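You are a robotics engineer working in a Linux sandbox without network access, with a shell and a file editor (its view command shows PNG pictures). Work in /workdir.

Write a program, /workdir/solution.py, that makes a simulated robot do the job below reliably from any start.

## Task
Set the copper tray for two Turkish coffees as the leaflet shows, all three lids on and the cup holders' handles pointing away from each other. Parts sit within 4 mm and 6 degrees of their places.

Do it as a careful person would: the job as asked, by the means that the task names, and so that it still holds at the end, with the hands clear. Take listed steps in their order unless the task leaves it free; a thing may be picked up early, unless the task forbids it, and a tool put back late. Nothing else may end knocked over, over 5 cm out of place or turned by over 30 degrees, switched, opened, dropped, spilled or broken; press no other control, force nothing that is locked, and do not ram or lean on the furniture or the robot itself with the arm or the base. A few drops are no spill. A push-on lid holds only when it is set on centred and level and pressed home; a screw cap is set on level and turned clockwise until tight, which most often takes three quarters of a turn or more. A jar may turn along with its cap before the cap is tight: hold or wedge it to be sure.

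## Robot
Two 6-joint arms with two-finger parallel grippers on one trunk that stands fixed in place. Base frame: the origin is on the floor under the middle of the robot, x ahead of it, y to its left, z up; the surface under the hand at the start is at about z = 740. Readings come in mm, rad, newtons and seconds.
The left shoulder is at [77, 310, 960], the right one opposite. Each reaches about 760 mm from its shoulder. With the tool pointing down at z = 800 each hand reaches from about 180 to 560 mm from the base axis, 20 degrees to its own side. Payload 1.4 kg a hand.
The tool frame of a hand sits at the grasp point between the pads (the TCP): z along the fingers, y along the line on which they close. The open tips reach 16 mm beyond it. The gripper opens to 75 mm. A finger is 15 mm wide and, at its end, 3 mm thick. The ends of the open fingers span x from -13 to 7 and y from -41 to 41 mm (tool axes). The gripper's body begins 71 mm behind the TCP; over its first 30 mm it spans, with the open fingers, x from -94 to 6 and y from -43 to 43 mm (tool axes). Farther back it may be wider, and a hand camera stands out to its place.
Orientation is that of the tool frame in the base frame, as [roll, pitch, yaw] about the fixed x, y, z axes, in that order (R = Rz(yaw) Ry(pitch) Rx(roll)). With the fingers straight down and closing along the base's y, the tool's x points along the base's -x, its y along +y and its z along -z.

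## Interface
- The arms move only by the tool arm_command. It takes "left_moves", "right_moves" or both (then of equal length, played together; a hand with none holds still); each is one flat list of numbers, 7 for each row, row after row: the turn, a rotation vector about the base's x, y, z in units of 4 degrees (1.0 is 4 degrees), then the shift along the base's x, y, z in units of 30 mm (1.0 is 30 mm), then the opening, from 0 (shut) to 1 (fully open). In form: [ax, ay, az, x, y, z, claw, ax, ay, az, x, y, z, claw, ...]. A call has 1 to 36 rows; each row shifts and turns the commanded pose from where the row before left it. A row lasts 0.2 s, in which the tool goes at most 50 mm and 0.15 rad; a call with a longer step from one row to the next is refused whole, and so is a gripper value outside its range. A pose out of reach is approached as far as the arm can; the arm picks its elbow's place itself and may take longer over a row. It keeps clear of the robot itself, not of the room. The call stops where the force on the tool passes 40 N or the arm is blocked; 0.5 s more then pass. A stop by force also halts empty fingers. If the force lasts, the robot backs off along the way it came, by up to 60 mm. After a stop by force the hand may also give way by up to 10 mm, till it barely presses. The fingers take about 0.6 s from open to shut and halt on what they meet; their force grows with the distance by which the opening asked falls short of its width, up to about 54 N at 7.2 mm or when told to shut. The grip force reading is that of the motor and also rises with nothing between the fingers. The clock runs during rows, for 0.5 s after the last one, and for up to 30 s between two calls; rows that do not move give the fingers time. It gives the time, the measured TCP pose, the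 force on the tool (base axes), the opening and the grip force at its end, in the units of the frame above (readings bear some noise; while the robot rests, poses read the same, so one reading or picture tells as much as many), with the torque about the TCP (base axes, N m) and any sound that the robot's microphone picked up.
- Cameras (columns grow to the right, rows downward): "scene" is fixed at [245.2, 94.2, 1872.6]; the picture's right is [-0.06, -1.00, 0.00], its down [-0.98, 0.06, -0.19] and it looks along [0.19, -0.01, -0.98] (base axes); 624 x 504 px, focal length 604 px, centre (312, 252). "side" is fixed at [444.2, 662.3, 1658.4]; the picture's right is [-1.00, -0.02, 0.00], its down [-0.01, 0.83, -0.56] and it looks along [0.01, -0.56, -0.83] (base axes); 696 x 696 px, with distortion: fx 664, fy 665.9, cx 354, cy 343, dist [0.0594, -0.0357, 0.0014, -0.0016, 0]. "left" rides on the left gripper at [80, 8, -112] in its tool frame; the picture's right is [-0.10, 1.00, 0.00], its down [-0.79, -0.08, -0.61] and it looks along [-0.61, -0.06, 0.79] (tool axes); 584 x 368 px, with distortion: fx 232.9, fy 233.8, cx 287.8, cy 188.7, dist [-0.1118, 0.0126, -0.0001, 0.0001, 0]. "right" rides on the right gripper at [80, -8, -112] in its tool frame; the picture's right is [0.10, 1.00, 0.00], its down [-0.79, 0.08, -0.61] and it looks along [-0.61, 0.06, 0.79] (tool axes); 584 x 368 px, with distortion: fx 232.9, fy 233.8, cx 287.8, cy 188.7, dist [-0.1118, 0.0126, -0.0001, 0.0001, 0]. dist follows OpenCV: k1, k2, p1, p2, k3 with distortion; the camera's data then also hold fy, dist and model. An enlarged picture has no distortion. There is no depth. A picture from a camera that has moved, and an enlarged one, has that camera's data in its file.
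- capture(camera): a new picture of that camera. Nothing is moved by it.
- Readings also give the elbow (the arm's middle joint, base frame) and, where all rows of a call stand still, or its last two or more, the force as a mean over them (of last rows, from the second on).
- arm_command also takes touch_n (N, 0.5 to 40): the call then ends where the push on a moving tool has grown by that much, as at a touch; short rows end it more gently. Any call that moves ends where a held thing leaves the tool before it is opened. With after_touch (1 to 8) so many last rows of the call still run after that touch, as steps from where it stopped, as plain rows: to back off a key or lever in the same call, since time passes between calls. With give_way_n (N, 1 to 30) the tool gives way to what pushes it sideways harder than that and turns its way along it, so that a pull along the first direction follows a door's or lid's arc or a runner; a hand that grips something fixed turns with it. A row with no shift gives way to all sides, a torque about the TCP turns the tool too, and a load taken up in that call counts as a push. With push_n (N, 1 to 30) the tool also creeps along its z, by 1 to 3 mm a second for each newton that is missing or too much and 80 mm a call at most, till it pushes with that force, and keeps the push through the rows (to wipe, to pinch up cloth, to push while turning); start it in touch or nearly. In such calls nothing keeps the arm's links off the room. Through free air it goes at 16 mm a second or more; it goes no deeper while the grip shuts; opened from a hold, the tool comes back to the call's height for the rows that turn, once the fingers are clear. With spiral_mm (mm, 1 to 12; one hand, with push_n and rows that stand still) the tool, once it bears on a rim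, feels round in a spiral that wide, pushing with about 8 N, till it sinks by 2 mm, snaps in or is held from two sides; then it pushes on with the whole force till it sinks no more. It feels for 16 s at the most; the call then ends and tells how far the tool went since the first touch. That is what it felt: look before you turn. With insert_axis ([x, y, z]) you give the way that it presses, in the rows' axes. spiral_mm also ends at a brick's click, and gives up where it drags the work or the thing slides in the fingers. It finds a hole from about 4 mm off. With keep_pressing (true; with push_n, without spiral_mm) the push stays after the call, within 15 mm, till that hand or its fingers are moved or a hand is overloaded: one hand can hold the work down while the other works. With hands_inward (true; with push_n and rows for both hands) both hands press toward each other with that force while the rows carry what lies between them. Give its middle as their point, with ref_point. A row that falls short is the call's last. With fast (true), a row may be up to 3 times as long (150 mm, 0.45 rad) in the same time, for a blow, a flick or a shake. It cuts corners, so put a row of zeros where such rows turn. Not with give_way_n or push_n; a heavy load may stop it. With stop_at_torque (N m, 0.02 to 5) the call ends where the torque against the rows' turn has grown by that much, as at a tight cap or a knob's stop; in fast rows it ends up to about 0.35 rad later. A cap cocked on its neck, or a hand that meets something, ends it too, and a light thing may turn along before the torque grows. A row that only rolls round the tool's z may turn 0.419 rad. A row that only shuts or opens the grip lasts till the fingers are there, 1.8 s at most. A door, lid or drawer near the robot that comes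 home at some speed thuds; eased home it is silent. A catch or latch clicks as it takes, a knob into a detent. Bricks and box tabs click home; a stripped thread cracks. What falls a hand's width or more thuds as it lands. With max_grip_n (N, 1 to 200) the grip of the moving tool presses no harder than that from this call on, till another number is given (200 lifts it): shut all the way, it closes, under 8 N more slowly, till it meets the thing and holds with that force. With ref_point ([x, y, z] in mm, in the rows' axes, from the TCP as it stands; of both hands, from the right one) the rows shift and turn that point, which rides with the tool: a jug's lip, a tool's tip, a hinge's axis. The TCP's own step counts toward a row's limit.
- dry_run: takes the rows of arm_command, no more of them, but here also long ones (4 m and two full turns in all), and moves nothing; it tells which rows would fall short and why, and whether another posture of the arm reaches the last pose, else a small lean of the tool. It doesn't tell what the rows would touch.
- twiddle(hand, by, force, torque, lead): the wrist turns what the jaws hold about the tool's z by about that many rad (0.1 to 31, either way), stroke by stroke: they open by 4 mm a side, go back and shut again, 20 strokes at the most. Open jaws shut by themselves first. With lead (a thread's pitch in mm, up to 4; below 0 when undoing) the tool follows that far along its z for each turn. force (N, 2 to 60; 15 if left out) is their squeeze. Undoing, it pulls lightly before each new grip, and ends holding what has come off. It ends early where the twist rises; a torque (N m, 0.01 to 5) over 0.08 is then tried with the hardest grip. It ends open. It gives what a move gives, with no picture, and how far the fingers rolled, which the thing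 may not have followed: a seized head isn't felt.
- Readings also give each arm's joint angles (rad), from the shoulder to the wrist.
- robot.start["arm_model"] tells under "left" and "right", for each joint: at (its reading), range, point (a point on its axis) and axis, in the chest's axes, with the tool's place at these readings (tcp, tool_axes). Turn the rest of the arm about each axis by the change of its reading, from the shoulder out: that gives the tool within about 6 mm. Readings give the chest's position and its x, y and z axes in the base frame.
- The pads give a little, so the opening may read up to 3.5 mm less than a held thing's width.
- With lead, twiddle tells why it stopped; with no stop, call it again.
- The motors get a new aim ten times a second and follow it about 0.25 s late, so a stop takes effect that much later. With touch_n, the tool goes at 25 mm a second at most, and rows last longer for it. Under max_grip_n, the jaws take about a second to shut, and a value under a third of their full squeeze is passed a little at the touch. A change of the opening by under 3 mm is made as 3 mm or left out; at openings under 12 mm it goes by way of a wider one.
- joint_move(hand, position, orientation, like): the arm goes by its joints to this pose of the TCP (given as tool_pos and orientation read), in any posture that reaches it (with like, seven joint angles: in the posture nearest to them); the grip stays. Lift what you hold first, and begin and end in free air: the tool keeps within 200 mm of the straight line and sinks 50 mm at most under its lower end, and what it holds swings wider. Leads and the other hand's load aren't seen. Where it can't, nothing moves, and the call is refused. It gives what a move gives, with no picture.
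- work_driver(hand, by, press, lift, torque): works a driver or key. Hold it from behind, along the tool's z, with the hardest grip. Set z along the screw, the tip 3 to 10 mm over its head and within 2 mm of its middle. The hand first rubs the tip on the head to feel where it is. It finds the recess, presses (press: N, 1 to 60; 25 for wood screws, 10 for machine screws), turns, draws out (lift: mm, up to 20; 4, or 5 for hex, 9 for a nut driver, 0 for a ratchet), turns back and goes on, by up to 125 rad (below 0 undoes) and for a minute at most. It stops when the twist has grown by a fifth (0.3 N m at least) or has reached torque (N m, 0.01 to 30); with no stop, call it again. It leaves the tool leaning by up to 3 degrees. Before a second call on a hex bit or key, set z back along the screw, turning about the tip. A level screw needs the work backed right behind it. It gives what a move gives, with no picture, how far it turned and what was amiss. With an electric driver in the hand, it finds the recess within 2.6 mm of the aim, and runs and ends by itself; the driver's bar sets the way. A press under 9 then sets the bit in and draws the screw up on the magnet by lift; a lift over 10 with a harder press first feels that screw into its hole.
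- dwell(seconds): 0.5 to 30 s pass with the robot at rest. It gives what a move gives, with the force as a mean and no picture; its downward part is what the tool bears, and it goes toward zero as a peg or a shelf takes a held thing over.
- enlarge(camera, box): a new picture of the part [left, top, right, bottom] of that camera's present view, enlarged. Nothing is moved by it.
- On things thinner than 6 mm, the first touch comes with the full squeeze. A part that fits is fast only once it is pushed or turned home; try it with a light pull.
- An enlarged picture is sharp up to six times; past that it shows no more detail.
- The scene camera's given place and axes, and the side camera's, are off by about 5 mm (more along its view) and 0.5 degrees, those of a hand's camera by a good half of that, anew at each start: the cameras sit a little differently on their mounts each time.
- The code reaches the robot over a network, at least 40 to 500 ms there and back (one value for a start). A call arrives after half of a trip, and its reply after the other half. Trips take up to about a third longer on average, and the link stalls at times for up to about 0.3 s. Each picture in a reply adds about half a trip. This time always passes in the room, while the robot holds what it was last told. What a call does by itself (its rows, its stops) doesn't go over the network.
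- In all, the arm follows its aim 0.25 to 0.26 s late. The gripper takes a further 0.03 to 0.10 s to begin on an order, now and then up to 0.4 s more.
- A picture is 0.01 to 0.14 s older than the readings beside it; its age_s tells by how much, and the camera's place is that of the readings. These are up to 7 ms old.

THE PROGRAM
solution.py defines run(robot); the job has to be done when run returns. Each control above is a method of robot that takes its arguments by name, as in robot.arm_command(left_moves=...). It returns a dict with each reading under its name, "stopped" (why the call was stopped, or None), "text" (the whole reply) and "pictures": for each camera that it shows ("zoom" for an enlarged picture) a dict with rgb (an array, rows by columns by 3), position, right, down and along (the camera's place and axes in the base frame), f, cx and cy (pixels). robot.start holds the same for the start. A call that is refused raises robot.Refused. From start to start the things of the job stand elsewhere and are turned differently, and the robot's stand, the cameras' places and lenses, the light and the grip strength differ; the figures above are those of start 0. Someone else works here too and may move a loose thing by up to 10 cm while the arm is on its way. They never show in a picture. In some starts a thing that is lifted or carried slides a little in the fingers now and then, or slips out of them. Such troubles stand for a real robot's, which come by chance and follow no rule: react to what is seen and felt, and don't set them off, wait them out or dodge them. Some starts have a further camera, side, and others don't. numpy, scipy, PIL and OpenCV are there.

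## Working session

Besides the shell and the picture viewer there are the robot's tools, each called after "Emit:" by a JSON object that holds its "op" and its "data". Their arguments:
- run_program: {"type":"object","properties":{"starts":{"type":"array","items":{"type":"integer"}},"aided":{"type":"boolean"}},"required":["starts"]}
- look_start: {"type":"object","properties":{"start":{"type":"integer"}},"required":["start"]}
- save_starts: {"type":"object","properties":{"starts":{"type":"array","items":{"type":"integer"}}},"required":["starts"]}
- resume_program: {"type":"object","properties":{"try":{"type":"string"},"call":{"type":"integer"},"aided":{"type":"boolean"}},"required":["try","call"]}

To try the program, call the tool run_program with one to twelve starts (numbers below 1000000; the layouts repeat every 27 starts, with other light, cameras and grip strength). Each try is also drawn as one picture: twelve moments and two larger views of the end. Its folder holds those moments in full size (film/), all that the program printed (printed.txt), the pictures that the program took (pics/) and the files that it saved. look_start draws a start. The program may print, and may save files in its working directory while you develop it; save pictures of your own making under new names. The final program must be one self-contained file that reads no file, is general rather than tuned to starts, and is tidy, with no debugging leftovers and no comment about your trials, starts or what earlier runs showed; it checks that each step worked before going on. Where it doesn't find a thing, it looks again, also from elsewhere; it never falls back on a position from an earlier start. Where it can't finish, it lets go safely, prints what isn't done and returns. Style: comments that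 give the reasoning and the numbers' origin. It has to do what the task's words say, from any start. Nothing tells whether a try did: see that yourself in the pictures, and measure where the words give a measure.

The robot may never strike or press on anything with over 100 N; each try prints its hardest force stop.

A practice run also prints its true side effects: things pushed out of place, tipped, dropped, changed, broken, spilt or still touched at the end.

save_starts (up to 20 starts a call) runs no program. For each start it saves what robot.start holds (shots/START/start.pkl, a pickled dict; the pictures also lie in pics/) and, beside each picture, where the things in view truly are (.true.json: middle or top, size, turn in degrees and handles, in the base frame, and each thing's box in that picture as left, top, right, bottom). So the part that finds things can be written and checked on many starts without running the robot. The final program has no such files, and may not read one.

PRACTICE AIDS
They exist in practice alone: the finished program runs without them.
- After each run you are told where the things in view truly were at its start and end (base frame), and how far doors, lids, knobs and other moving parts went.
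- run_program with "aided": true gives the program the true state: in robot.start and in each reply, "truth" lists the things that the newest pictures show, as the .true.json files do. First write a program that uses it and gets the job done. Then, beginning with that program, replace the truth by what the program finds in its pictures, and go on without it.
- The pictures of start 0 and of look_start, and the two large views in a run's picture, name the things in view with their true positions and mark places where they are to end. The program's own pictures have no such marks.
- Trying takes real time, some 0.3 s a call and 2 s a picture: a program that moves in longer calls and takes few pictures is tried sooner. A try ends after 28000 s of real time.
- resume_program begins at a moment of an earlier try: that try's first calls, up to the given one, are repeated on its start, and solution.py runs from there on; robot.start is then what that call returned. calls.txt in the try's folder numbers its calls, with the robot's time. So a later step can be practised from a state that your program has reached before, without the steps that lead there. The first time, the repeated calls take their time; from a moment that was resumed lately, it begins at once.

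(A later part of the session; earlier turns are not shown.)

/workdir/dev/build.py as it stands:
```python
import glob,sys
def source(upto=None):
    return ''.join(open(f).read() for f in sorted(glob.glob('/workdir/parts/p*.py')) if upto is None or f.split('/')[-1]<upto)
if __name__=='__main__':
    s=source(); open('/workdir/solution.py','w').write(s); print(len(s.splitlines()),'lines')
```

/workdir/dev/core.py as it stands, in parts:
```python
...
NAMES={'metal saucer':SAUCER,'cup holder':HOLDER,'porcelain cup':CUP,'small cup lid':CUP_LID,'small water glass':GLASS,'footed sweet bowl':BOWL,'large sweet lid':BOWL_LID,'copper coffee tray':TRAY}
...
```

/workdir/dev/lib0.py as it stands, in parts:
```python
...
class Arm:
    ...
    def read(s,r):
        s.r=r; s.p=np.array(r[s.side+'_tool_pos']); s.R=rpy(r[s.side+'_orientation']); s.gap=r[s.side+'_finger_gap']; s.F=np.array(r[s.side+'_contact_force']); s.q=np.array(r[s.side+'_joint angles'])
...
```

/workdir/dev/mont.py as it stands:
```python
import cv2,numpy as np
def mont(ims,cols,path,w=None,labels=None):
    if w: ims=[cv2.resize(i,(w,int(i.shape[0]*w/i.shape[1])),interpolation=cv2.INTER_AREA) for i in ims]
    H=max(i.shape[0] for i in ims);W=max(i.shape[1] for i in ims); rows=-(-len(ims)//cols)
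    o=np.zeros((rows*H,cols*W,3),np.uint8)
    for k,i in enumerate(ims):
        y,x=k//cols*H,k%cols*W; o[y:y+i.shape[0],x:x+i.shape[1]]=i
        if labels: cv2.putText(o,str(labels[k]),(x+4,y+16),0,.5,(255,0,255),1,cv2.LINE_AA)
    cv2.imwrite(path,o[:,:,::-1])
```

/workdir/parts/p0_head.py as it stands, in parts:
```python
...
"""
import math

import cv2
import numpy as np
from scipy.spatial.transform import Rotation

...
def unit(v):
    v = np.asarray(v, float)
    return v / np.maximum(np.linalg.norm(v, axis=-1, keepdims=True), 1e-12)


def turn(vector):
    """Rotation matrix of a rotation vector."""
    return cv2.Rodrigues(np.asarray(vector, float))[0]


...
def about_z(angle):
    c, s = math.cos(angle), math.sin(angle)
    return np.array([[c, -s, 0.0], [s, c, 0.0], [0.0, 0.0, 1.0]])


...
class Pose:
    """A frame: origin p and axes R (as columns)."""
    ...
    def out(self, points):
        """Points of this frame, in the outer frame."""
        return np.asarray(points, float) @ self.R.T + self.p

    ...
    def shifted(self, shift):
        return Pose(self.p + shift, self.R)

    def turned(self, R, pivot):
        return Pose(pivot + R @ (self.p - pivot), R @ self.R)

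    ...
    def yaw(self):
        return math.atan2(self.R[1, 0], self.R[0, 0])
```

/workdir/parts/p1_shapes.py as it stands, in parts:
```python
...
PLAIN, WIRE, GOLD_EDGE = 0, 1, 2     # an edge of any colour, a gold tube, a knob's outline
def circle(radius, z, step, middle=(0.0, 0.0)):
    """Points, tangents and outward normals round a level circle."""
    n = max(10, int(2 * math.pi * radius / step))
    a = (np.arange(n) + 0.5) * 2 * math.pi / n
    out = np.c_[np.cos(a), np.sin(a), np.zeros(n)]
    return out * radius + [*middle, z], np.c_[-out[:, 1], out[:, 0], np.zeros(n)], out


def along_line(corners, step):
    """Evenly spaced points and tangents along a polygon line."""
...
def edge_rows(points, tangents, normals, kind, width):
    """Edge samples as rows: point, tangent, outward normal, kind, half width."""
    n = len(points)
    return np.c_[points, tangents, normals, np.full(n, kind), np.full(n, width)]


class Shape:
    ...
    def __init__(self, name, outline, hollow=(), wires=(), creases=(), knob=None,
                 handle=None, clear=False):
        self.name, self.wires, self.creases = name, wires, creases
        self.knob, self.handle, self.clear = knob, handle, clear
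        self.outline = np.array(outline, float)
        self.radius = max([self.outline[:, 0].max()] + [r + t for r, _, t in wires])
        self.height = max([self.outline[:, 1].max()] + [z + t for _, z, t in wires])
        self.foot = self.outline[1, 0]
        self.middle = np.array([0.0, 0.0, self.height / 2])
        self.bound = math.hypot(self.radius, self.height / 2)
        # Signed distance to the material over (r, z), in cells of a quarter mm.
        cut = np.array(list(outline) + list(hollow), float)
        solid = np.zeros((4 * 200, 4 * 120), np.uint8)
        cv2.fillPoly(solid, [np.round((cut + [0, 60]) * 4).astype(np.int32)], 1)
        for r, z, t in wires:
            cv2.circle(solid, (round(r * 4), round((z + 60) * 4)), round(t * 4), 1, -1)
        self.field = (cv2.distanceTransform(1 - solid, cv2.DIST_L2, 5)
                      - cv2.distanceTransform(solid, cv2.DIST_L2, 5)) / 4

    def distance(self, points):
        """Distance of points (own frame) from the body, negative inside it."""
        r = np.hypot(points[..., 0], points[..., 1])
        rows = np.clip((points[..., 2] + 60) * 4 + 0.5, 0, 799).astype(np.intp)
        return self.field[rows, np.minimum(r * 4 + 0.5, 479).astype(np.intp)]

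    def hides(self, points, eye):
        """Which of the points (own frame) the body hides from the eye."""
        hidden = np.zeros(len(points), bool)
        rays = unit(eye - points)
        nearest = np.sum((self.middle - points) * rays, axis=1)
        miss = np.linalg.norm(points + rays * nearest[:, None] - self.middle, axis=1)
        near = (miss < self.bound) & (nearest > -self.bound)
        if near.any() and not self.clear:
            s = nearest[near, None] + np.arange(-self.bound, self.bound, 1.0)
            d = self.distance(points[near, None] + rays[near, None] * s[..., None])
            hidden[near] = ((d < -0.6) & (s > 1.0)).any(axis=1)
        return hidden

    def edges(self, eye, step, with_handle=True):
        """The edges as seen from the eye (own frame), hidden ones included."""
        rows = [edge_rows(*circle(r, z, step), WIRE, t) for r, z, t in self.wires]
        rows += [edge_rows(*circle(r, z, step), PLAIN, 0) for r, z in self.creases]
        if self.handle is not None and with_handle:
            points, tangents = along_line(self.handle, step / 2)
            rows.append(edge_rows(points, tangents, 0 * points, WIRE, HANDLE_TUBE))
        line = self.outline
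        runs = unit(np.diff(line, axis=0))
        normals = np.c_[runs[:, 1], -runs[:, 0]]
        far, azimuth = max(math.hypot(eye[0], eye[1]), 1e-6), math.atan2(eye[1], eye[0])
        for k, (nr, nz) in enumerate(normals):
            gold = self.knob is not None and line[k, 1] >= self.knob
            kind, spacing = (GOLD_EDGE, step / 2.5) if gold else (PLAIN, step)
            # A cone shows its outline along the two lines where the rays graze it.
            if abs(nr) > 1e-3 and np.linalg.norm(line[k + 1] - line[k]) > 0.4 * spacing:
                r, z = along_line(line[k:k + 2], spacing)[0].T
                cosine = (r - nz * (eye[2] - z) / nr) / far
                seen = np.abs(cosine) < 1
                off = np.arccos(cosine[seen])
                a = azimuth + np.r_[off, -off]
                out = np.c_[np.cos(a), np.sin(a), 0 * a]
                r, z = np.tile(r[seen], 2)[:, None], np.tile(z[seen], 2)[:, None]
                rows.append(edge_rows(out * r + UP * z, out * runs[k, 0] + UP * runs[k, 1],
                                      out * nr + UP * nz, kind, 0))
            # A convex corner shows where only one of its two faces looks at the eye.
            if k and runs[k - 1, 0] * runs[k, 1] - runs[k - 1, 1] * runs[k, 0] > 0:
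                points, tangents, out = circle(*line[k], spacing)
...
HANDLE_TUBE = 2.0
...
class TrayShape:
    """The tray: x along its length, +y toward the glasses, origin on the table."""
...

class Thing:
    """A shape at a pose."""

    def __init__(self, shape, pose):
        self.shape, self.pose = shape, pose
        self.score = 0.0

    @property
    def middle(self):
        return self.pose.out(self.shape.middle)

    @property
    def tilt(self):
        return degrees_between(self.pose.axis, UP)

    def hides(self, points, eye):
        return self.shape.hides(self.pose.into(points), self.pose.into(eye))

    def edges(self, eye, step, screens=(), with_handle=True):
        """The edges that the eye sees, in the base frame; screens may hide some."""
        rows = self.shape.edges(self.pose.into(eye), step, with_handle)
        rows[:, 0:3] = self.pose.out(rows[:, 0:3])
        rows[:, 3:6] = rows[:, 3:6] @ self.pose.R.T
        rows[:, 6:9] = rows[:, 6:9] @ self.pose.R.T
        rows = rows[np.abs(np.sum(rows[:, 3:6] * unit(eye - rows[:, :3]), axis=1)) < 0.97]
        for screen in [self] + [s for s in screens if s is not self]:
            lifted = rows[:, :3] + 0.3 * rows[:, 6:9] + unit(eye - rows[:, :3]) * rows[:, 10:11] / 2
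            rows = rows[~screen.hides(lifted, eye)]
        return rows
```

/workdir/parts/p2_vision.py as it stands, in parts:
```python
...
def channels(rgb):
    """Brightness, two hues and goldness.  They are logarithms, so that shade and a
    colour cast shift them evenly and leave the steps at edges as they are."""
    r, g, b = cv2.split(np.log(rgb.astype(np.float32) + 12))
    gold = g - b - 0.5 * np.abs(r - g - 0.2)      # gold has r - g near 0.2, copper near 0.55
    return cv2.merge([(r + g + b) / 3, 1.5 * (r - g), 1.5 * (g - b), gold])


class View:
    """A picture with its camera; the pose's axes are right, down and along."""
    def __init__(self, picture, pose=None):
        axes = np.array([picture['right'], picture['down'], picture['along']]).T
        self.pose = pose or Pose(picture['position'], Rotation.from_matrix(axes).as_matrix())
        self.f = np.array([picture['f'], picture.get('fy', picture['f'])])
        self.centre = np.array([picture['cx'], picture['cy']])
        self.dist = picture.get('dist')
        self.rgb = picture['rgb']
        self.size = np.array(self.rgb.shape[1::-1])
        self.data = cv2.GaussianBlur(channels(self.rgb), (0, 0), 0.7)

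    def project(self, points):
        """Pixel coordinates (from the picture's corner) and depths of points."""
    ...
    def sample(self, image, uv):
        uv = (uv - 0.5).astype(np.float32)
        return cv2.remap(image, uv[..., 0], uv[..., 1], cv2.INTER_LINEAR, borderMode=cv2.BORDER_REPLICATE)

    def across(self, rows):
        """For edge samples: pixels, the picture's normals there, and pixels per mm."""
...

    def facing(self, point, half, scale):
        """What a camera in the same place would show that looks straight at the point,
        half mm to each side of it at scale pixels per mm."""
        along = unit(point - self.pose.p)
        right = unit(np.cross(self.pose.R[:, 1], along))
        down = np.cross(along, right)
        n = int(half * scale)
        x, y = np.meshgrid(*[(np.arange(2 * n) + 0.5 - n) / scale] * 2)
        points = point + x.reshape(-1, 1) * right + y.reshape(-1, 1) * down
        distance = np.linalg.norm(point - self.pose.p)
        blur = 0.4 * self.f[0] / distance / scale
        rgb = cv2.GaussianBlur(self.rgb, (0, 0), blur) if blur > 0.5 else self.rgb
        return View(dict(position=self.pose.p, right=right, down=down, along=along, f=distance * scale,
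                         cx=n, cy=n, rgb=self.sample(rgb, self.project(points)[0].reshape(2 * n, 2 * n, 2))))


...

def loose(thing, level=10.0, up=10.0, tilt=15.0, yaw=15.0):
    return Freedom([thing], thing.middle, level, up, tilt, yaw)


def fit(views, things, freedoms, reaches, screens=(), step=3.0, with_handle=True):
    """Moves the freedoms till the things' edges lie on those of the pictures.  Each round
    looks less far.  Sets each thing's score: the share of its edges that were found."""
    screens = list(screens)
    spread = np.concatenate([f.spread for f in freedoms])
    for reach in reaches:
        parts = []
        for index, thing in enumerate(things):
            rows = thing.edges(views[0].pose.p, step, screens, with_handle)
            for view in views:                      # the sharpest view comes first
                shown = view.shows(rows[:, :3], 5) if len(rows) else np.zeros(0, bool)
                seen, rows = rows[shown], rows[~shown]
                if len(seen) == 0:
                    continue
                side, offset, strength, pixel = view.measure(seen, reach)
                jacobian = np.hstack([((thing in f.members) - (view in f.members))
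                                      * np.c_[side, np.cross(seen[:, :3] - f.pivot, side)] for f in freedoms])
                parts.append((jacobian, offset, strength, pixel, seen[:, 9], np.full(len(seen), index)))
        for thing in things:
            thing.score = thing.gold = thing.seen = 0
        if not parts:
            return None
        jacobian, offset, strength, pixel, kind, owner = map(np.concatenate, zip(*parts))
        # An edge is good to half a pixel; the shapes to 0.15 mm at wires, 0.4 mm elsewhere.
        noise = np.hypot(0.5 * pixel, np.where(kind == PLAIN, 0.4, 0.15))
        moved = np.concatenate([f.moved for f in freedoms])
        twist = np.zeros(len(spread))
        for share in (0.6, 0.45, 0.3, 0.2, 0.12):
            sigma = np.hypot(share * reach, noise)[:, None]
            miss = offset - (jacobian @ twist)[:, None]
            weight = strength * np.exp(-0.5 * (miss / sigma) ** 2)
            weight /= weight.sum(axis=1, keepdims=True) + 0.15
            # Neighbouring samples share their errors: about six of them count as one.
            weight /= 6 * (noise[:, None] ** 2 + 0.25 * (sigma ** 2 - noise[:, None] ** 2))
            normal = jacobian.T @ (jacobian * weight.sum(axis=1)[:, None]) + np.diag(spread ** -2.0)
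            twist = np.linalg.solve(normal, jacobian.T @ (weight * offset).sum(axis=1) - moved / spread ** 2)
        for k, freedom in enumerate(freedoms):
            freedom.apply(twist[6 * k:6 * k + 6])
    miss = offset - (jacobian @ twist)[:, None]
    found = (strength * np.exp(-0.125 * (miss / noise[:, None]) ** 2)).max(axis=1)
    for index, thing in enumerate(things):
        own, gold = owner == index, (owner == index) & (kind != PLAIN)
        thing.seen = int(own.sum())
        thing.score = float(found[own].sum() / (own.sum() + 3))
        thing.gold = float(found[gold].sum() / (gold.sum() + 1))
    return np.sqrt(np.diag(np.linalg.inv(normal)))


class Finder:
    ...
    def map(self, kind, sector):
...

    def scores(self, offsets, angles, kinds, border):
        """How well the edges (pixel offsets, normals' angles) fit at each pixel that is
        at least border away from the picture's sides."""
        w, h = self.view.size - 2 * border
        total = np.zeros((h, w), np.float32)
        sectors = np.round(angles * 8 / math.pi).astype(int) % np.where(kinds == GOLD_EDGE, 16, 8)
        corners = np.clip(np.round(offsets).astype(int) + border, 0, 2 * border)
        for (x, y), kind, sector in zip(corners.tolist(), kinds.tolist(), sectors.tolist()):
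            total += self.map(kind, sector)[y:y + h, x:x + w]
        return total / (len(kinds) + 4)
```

View /workdir/pics/a.png

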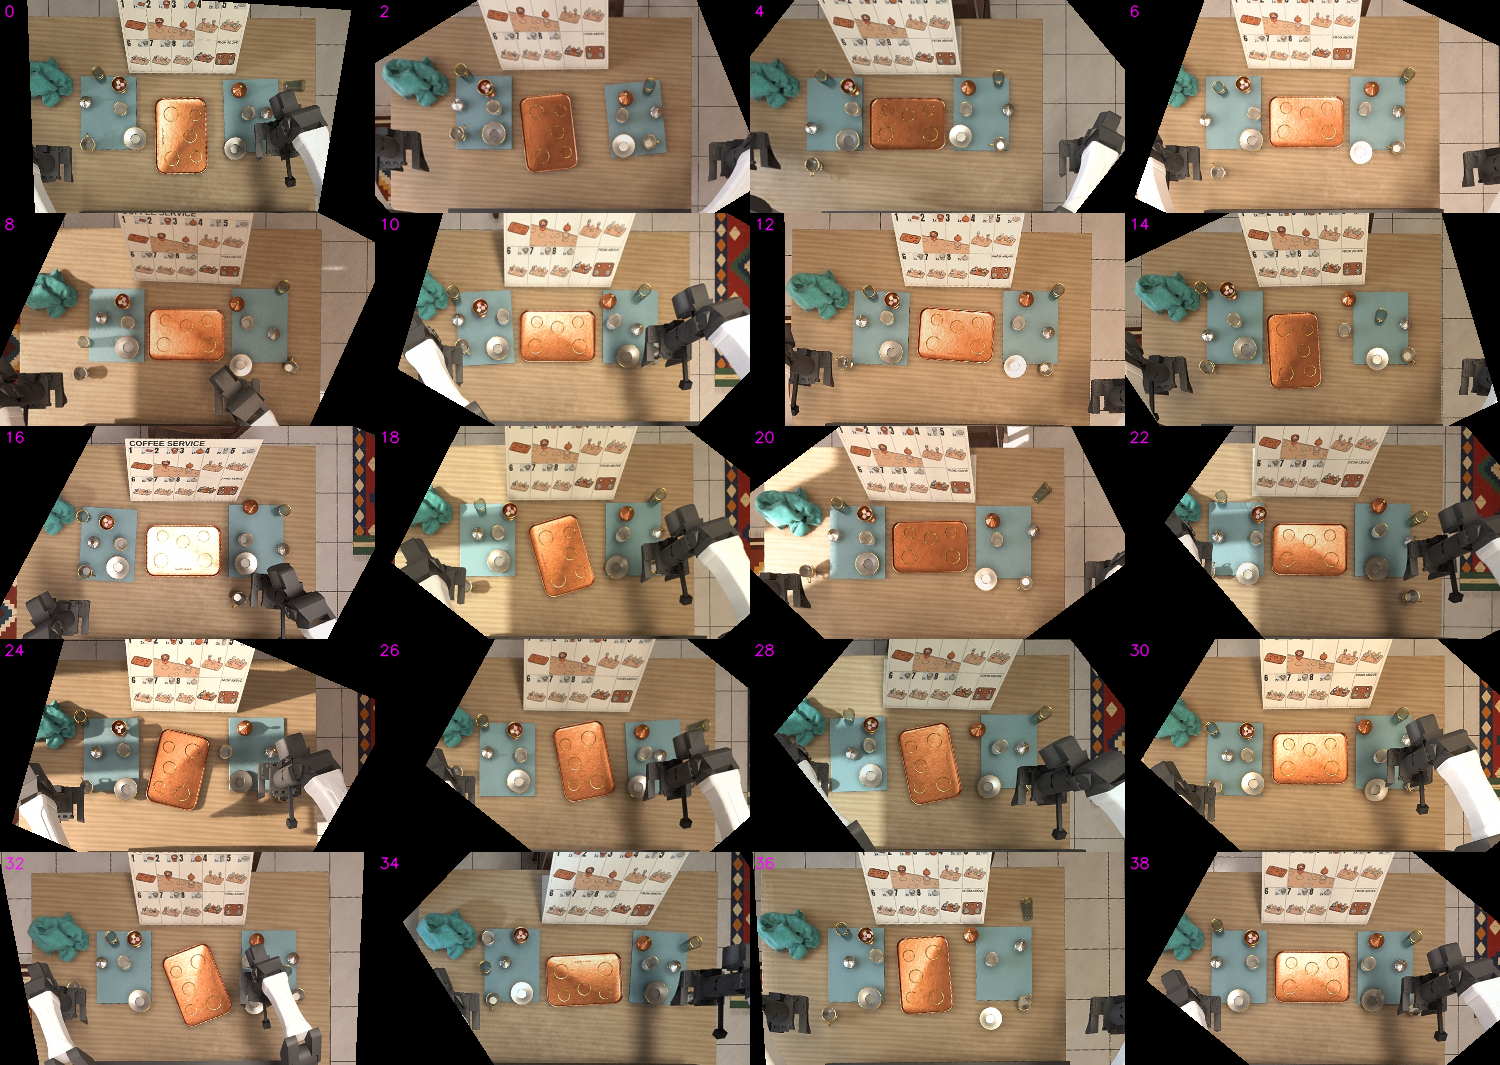

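```bash
cd /workdir && python - <<'EOF'
s=open('parts/p1_shapes.py').read()
# resting attitudes and handle distance
s=s.replace('''                      - cv2.distanceTransform(solid, cv2.DIST_L2, 5)) / 4

''','''                      - cv2.distanceTransform(solid, cv2.DIST_L2, 5)) / 4
        # It can rest on each long side of its convex hull: the tilts of its axis then.
        hull = cv2.convexHull(np.float32(np.vstack([self.outline, self.outline * [-1, 1]])))[:, 0]
        sides = np.roll(hull, -1, axis=0) - hull
        self.rests = [math.atan2(abs(dz), dr) for (dr, dz), corner in zip(sides, hull)
                      if dz >= 0 and 0 < np.dot(self.middle[1:] - corner, [dr, dz]) < dr * dr + dz * dz]

    def drop(self, R):
        """How far the lowest point lies under the origin when the part has the axes R."""
        return float(np.max(self.outline @ [math.hypot(R[0, 2], R[1, 2]), -R[2, 2]]))

    def resting(self, xy, height, azimuth=0.0, tilt=0.0):
        """The pose with the middle over xy, the lowest point at that height, and the axis
        tilted toward the azimuth."""
        R = about_z(azimuth) @ turn([0, tilt, 0])
        return Pose([*(np.asarray(xy)[:2] - (R @ self.middle)[:2]), height + self.drop(R)], R)

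    def hull_points(self):
        """Points all round the outside, for the test of what a held part would touch."""
        return np.vstack([circle(r, z, 12.0)[0] for r, z in along_line(self.outline, 10.0)[0]]
                         + [circle(*self.outline[self.outline[:, 0].argmax()], 8.0)[0], circle(self.foot, 0, 8.0)[0]]
                         + ([self.handle] if self.handle else []))

''')
s=s.replace('''        return self.field[rows, np.minimum(r * 4 + 0.5, 479).astype(np.intp)]
''','''        d = self.field[rows, np.minimum(r * 4 + 0.5, 479).astype(np.intp)]
        if self.handle and with_handle:          # the handle counts as a disc, 19 mm across
            disc = np.maximum(np.hypot(points[..., 0] - 35.5, points[..., 2] - 31.5) - 7.5, 0)
            d = np.minimum(d, np.hypot(disc, points[..., 1]) - HANDLE_TUBE)
        return d
''').replace("def distance(self, points):\n        \"\"\"Distance of points (own","def distance(self, points, with_handle=True):\n        \"\"\"Distance of points (own")
s=s.replace("d = self.distance(points[near, None] + rays[near, None] * s[..., None])","d = self.distance(points[near, None] + rays[near, None] * s[..., None], with_handle=False)")
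s=s.replace("def edges(self, eye, step, with_handle=True):\n        \"\"\"The edges as","def edges(self, eye, step, with_handle=True):\n        \"\"\"The edges as")
a=s.index("    def hides(self, points, eye):\n        return np.zeros(len(points), bool)")
s=s[:a]+'''    def hides(self, points, eye):
        return np.zeros(len(points), bool)

    def distance(self, points):
        """Distance from the floor, or from the rim, which is 8 mm wide with its slope."""
        d = np.abs(points[..., :2]) - (self.half - self.corner)
        outside = np.linalg.norm(np.maximum(d, 0), axis=-1) + np.minimum(d.max(axis=-1), 0) - self.corner
        floor = np.where(outside < 0, points[..., 2] - self.floor, np.inf)
        return np.minimum(floor, np.hypot(np.maximum(np.abs(outside + 4) - 4, 0),
                                          np.maximum(points[..., 2] - self.height, 0)))


TRAY = TrayShape()


class HandShape:
    """The gripper in its tool frame, as its own and the other hand's camera show it.  A finger
    is a wedge: straight at x = 7, with a flat pad 12.5 mm wide at the tip."""

    name, tip = 'hand', 14.2
    heights = [-71, -55, -50, -40, -27, -13.5, tip]
    far_side = [-94, -94, -85, -60, -38, -27.2, -6]
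    thickness = [26, 25, 23, 18.5, 13, 7.1, 2.3]

    def __init__(self, gap):
        self.gap = gap

    def edges(self, eye, step, with_handle=True):
        """The outline of the open fingers: the pad's tip and far side, and the finger's back."""
        rows = []
        for line, normal in (([(-37.4, 0, -27), (-6, 0, self.tip), (6.5, 0, self.tip)], (0, -1, 0)),
                             ([(6.9, 2.3, 13.5), (6.9, 7.1, -13.5), (6.9, 19, -42)], (0, 1, 0)),
                             ([(6.5, 0, self.tip), (6.5, 2, self.tip)], (0, 0, 1))):
            for mirror in ([1, 1, 1], [1, -1, 1]):
                points, tangents = along_line((np.array(line) + [0, self.gap / 2, 0]) * mirror,
                                              step / 4 if normal[2] else step)
                rows.append(edge_rows(points, tangents, 0 * points + np.multiply(normal, mirror), PLAIN, 0))
        return np.vstack(rows)

    def hides(self, points, eye):
        rays = points - eye
        first = (8 - eye[0]) / np.minimum(rays[:, 0], -1e-6)
        last = np.minimum.reduce([np.ones(len(rays)), (self.tip + 1 - eye[2]) / np.maximum(rays[:, 2], 1e-6),
                                  (-95 - eye[0]) / np.minimum(rays[:, 0], -1e-6)])
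        s = first[:, None] + (last - first)[:, None] * np.linspace(0, 1, 30)
        x, y, z = np.moveaxis(eye + rays[:, None] * s[..., None], 2, 0)
        y = np.abs(y) - self.gap / 2
        finger = ((y > -0.8) & (y < np.interp(z, self.heights, self.thickness) + 1.5)
                  & (x > np.interp(z, self.heights, self.far_side) - 1.5))
        return (first < last) & (finger | ((z < -58) & (y < 30))).any(axis=1)

    def balls(self, camera):
        """Rows of x, y, z, radius that cover the hand.  Away from the tips the radii hold a
        margin, since an error of the hand's tilt counts more there."""
        rows = []
        for z in (self.tip + 1, 8, 0, -9, -19, -30, -42, -55, -70):
            far, thick = np.interp(z, self.heights, self.far_side), np.interp(z, self.heights, self.thickness)
            margin = max(0.0, -z / 14)
            for x in np.linspace(far, 7, 2 + int((7 - far) / (9 + 2 * margin))):
                rows += [(x, sign * (self.gap / 2 + y), z, margin) for sign in (1, -1) for y in (0, thick)]
        rows += [(x, y, -86, 21) for x in (-79, -56, -32, -9) for y in (-29, 0, 29)]
        rows += [(-44, 0, z, 48) for z in (-125, -166)]
        rows += [(*(camera * [k, 1, 1] + [4, 0, -4]), 14 if k < 1 else 25) for k in (0.25, 0.5, 0.75, 1)]
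        return np.array(rows, float)


'''+s[s.index("class Thing:"):]
s=s.replace('''        self.shape, self.pose = shape, pose
        self.score = 0.0
''','''        self.shape, self.pose = shape, pose
        self.score = self.gold = self.seen = 0       # how well it showed in the last fit
        self.flat = False                            # known to stand level on a known height
''')
s=s.replace('''        for screen in [self] + [s for s in screens if s is not self]:
''','''        for screen in [s for s in screens if s is not self] + [self] * isinstance(self.shape, Shape):
''')
open('parts/p1_shapes.py','w').write(s)

s=open('parts/p2_vision.py').read()
a=s.index("    def facing(self"); b=s.index("def loose(")
s=s[:a]+'''    def ray_to(self, uv, height):
        """Where the ray through a pixel (of a picture without distortion) is at that height."""
        ray = self.pose.R @ [*((uv - self.centre) / self.f), 1.0]
        return self.pose.p + ray * (height - self.pose.p[2]) / min(ray[2], -0.05)

    def facing(self, point, half, scale, along=None):
        """What a camera in the same place would show that looks straight at the point (or along
        the given way), half mm to each side of it at scale pixels per mm."""
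        along = unit(point - self.pose.p) if along is None else along
        right = unit(np.cross(self.pose.R[:, 1], along))
        down = np.cross(along, right)
        n = int(half * scale)
        x, y = np.meshgrid(*[(np.arange(2 * n) + 0.5 - n) / scale] * 2)
        points = point + x.reshape(-1, 1) * right + y.reshape(-1, 1) * down
        off_x, off_y, distance = np.array([right, down, along]) @ (point - self.pose.p)
        halvings = int(np.clip(math.log2(self.f[0] / distance / scale) + 0.3, 0, 3))
        while len(self.pyramid) <= halvings:
            self.pyramid.append(cv2.resize(self.pyramid[-1], None, fx=0.5, fy=0.5, interpolation=cv2.INTER_AREA))
        uv = self.project(points)[0].reshape(2 * n, 2 * n, 2) / 2 ** halvings
        return View(dict(position=self.pose.p, right=right, down=down, along=along, f=distance * scale,
                         cx=n - off_x * scale, cy=n - off_y * scale, rgb=self.sample(self.pyramid[halvings], uv)))


def stitched(tiles):
    """One picture from enlarged parts of a camera's view."""
    f = tiles[0]['f']
    boxes = [np.array([-t['cx'], -t['cy'], t['rgb'].shape[1] - t['cx'], t['rgb'].shape[0] - t['cy']]) * f / t['f']
             for t in tiles]
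    corner = np.min(boxes, axis=0)[:2]
    width, height = np.round(np.max(boxes, axis=0)[2:] - corner).astype(int)
    rgb = np.zeros((height, width, 3), np.uint8)
    for tile, box in zip(tiles, boxes):
        k = f / tile['f']
        rgb = cv2.warpAffine(tile['rgb'], np.c_[k * np.eye(2), box[:2] - corner + (k - 1) / 2], (width, height),
                             rgb, cv2.INTER_NEAREST, cv2.BORDER_TRANSPARENT)
    return dict(tiles[0], rgb=rgb, cx=-corner[0], cy=-corner[1])


def spread_of(level, up, tilt, yaw):
    """A covariance from mm level and up and from degrees of tilt and of yaw."""
    return np.diag(np.r_[level, level, up, np.radians([tilt, tilt, yaw])] ** 2)


class Freedom:
    """Things or views that may move as one in a fit, and how far that is likely: the
    covariance of their shift and of their turn about the pivot."""

    def __init__(self, members, pivot, covariance):
        self.members, self.pivot = members, np.array(pivot, float)
        self.covariance = self.left_over = covariance        # before the fit and after it
        self.moved = np.zeros(6)

    def apply(self, twist):
        R = turn(twist[3:])
        for member in self.members:
            member.pose = member.pose.turned(R, self.pivot).shifted(twist[:3])
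        self.pivot = self.pivot + twist[:3]
        self.moved += twist


'''+s[b:]
s=s.replace("return Freedom([thing], thing.middle, level, up, tilt, yaw)","return Freedom([thing], thing.middle, spread_of(level, up, tilt, yaw))")
s=s.replace("    spread = np.concatenate([f.spread for f in freedoms])\n","    prior = block_diag(*[np.linalg.inv(f.covariance) for f in freedoms])\n")
s=s.replace("twist = np.zeros(len(spread))","twist = np.zeros(len(prior))").replace("+ np.diag(spread ** -2.0)","+ prior").replace("- moved / spread ** 2)","- prior @ moved)")
s=s.replace("    return np.sqrt(np.diag(np.linalg.inv(normal)))\n","""    left_over = np.linalg.inv(normal)
    for k, freedom in enumerate(freedoms):
        freedom.left_over = left_over[6 * k:6 * k + 6, 6 * k:6 * k + 6]
""").replace("            return None\n","            return\n")
s=s.replace("""        self.data = cv2.GaussianBlur(channels(self.rgb), (0, 0), 0.7)
""","""        self.pyramid = [self.rgb]

    @cached_property
    def data(self):
        return cv2.GaussianBlur(channels(self.rgb), (0, 0), 0.7)
""")
a=s.index("    def scores(self, offsets")
s=s[:a]+'''    def scores(self, rows, border, roll=0.0):
        """How well the edges fit when the picture's middle is moved to each pixel that is at
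        least border away from its sides; they may be rolled about that middle."""
        uv, normal, scale, _ = self.view.across(rows)
        kinds = rows[:, 9].astype(int)
        uv = uv + normal * (rows[:, 10] * scale * (kinds == PLAIN))[:, None] - self.view.size / 2
        corners = np.round(uv @ about_z(roll)[:2, :2].T).astype(int) + border
        angles = np.arctan2(normal[:, 1], normal[:, 0]) + roll
        sectors = np.round(angles * 8 / math.pi).astype(int) % np.where(kinds == GOLD_EDGE, 16, 8)
        inside = np.all((corners >= 0) & (corners <= 2 * border), axis=1)
        w, h = self.view.size - 2 * border
        total = np.zeros((h, w), np.float32)
        for (x, y), kind, sector in zip(corners[inside].tolist(), kinds[inside].tolist(), sectors[inside].tolist()):
            total += self.map(kind, sector)[y:y + h, x:x + w]
        return total / (inside.sum() + 4)

    def best(self, rows, border, count=1, roll=0.0):
        """The best places for the edges: their scores, and their shifts in pixels."""
        scores, found = self.scores(rows, border, roll), []
        for _ in range(count):
            _, value, _, (x, y) = cv2.minMaxLoc(scores)
            found.append((value, np.array([x, y]) + border - self.view.size / 2))
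            cv2.circle(scores, (x, y), 12, -1.0, -1)
        return found
'''
open('parts/p2_vision.py','w').write(s)
s=open('parts/p0_head.py').read()
s=s.replace("import math\n","import math\nfrom functools import cached_property\n").replace("from scipy.spatial","from scipy.linalg import block_diag\nfrom scipy.spatial")
open('parts/p0_head.py','w').write(s)
EOF
cd dev && cat > t1.py <<'EOF'
from core import *
for n,s in NAMES.items():
    if s is not TRAY: print(n,np.degrees(s.rests),len(s.hull_points()))
print(len(HandShape(60).balls(np.array([80,8,-112.]))))
for d in sorted(glob.glob('/workdir/runs/00[67]_start*')):
    o=pickle.load(open(d+'/out.pkl','rb')); T=o['tiles']
    print(d[-7:],'dist' in o['scene'],o['scene']['rgb'].shape,[round(t['f']) for t in T[:3]],[round(t['cx'],1) for t in T[::3]],np.abs(np.array([t['along'] for t in T])-o['scene']['along']).max(),stitched(T)['rgb'].shape)
EOF
python t1.py
```

```text
metal saucer [180.   0.] 121
cup holder [180.     0.    71.11] 116
porcelain cup [180.     0.    78.    83.48] 94
small cup lid [125.89   0.    53.13] 131
small water glass [180.    0.   86.7] 124
footed sweet bowl [180.     0.    77.22] 139
large sweet lid [125.47   0.    50.48] 158
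194
_start0 False (504, 624, 3) [1811, 1811, 1811] [936.0, 312.0, -312.0] 0.0 (1512, 1872, 3)
_start1 False (504, 624, 3) [1550, 1550, 1550] [936.0, 312.0, -312.0] 0.0 (1512, 1872, 3)
_start3 False (504, 624, 3) [1674, 1674, 1674] [936.0, 312.0, -312.0] 0.0 (1512, 1872, 3)
_start9 False (504, 624, 3) [2077, 2077, 2077] [936.0, 312.0, -312.0] 0.0 (1512, 1872, 3)
start10 False (504, 624, 3) [1618, 1618, 1618] [936.0, 312.0, -312.0] 0.0 (1512, 1872, 3)
start16 False (504, 624, 3) [1375, 1375, 1375] [936.0, 312.0, -312.0] 0.0 (1512, 1872, 3)
start22 False (504, 624, 3) [1710, 1710, 1710] [936.0, 312.0, -312.0] 0.0 (1512, 1872, 3)
start29 False (504, 624, 3) [1606, 1606, 1606] [936.0, 312.0, -312.0] 0.0 (1512, 1872, 3)
start34 False (504, 624, 3) [1478, 1478, 1478] [936.0, 312.0, -312.0] 0.0 (1512, 1872, 3)
start45 False (504, 624, 3) [1724, 1724, 1724] [936.0, 312.0, -312.0] 0.0 (1512, 1872, 3)
```

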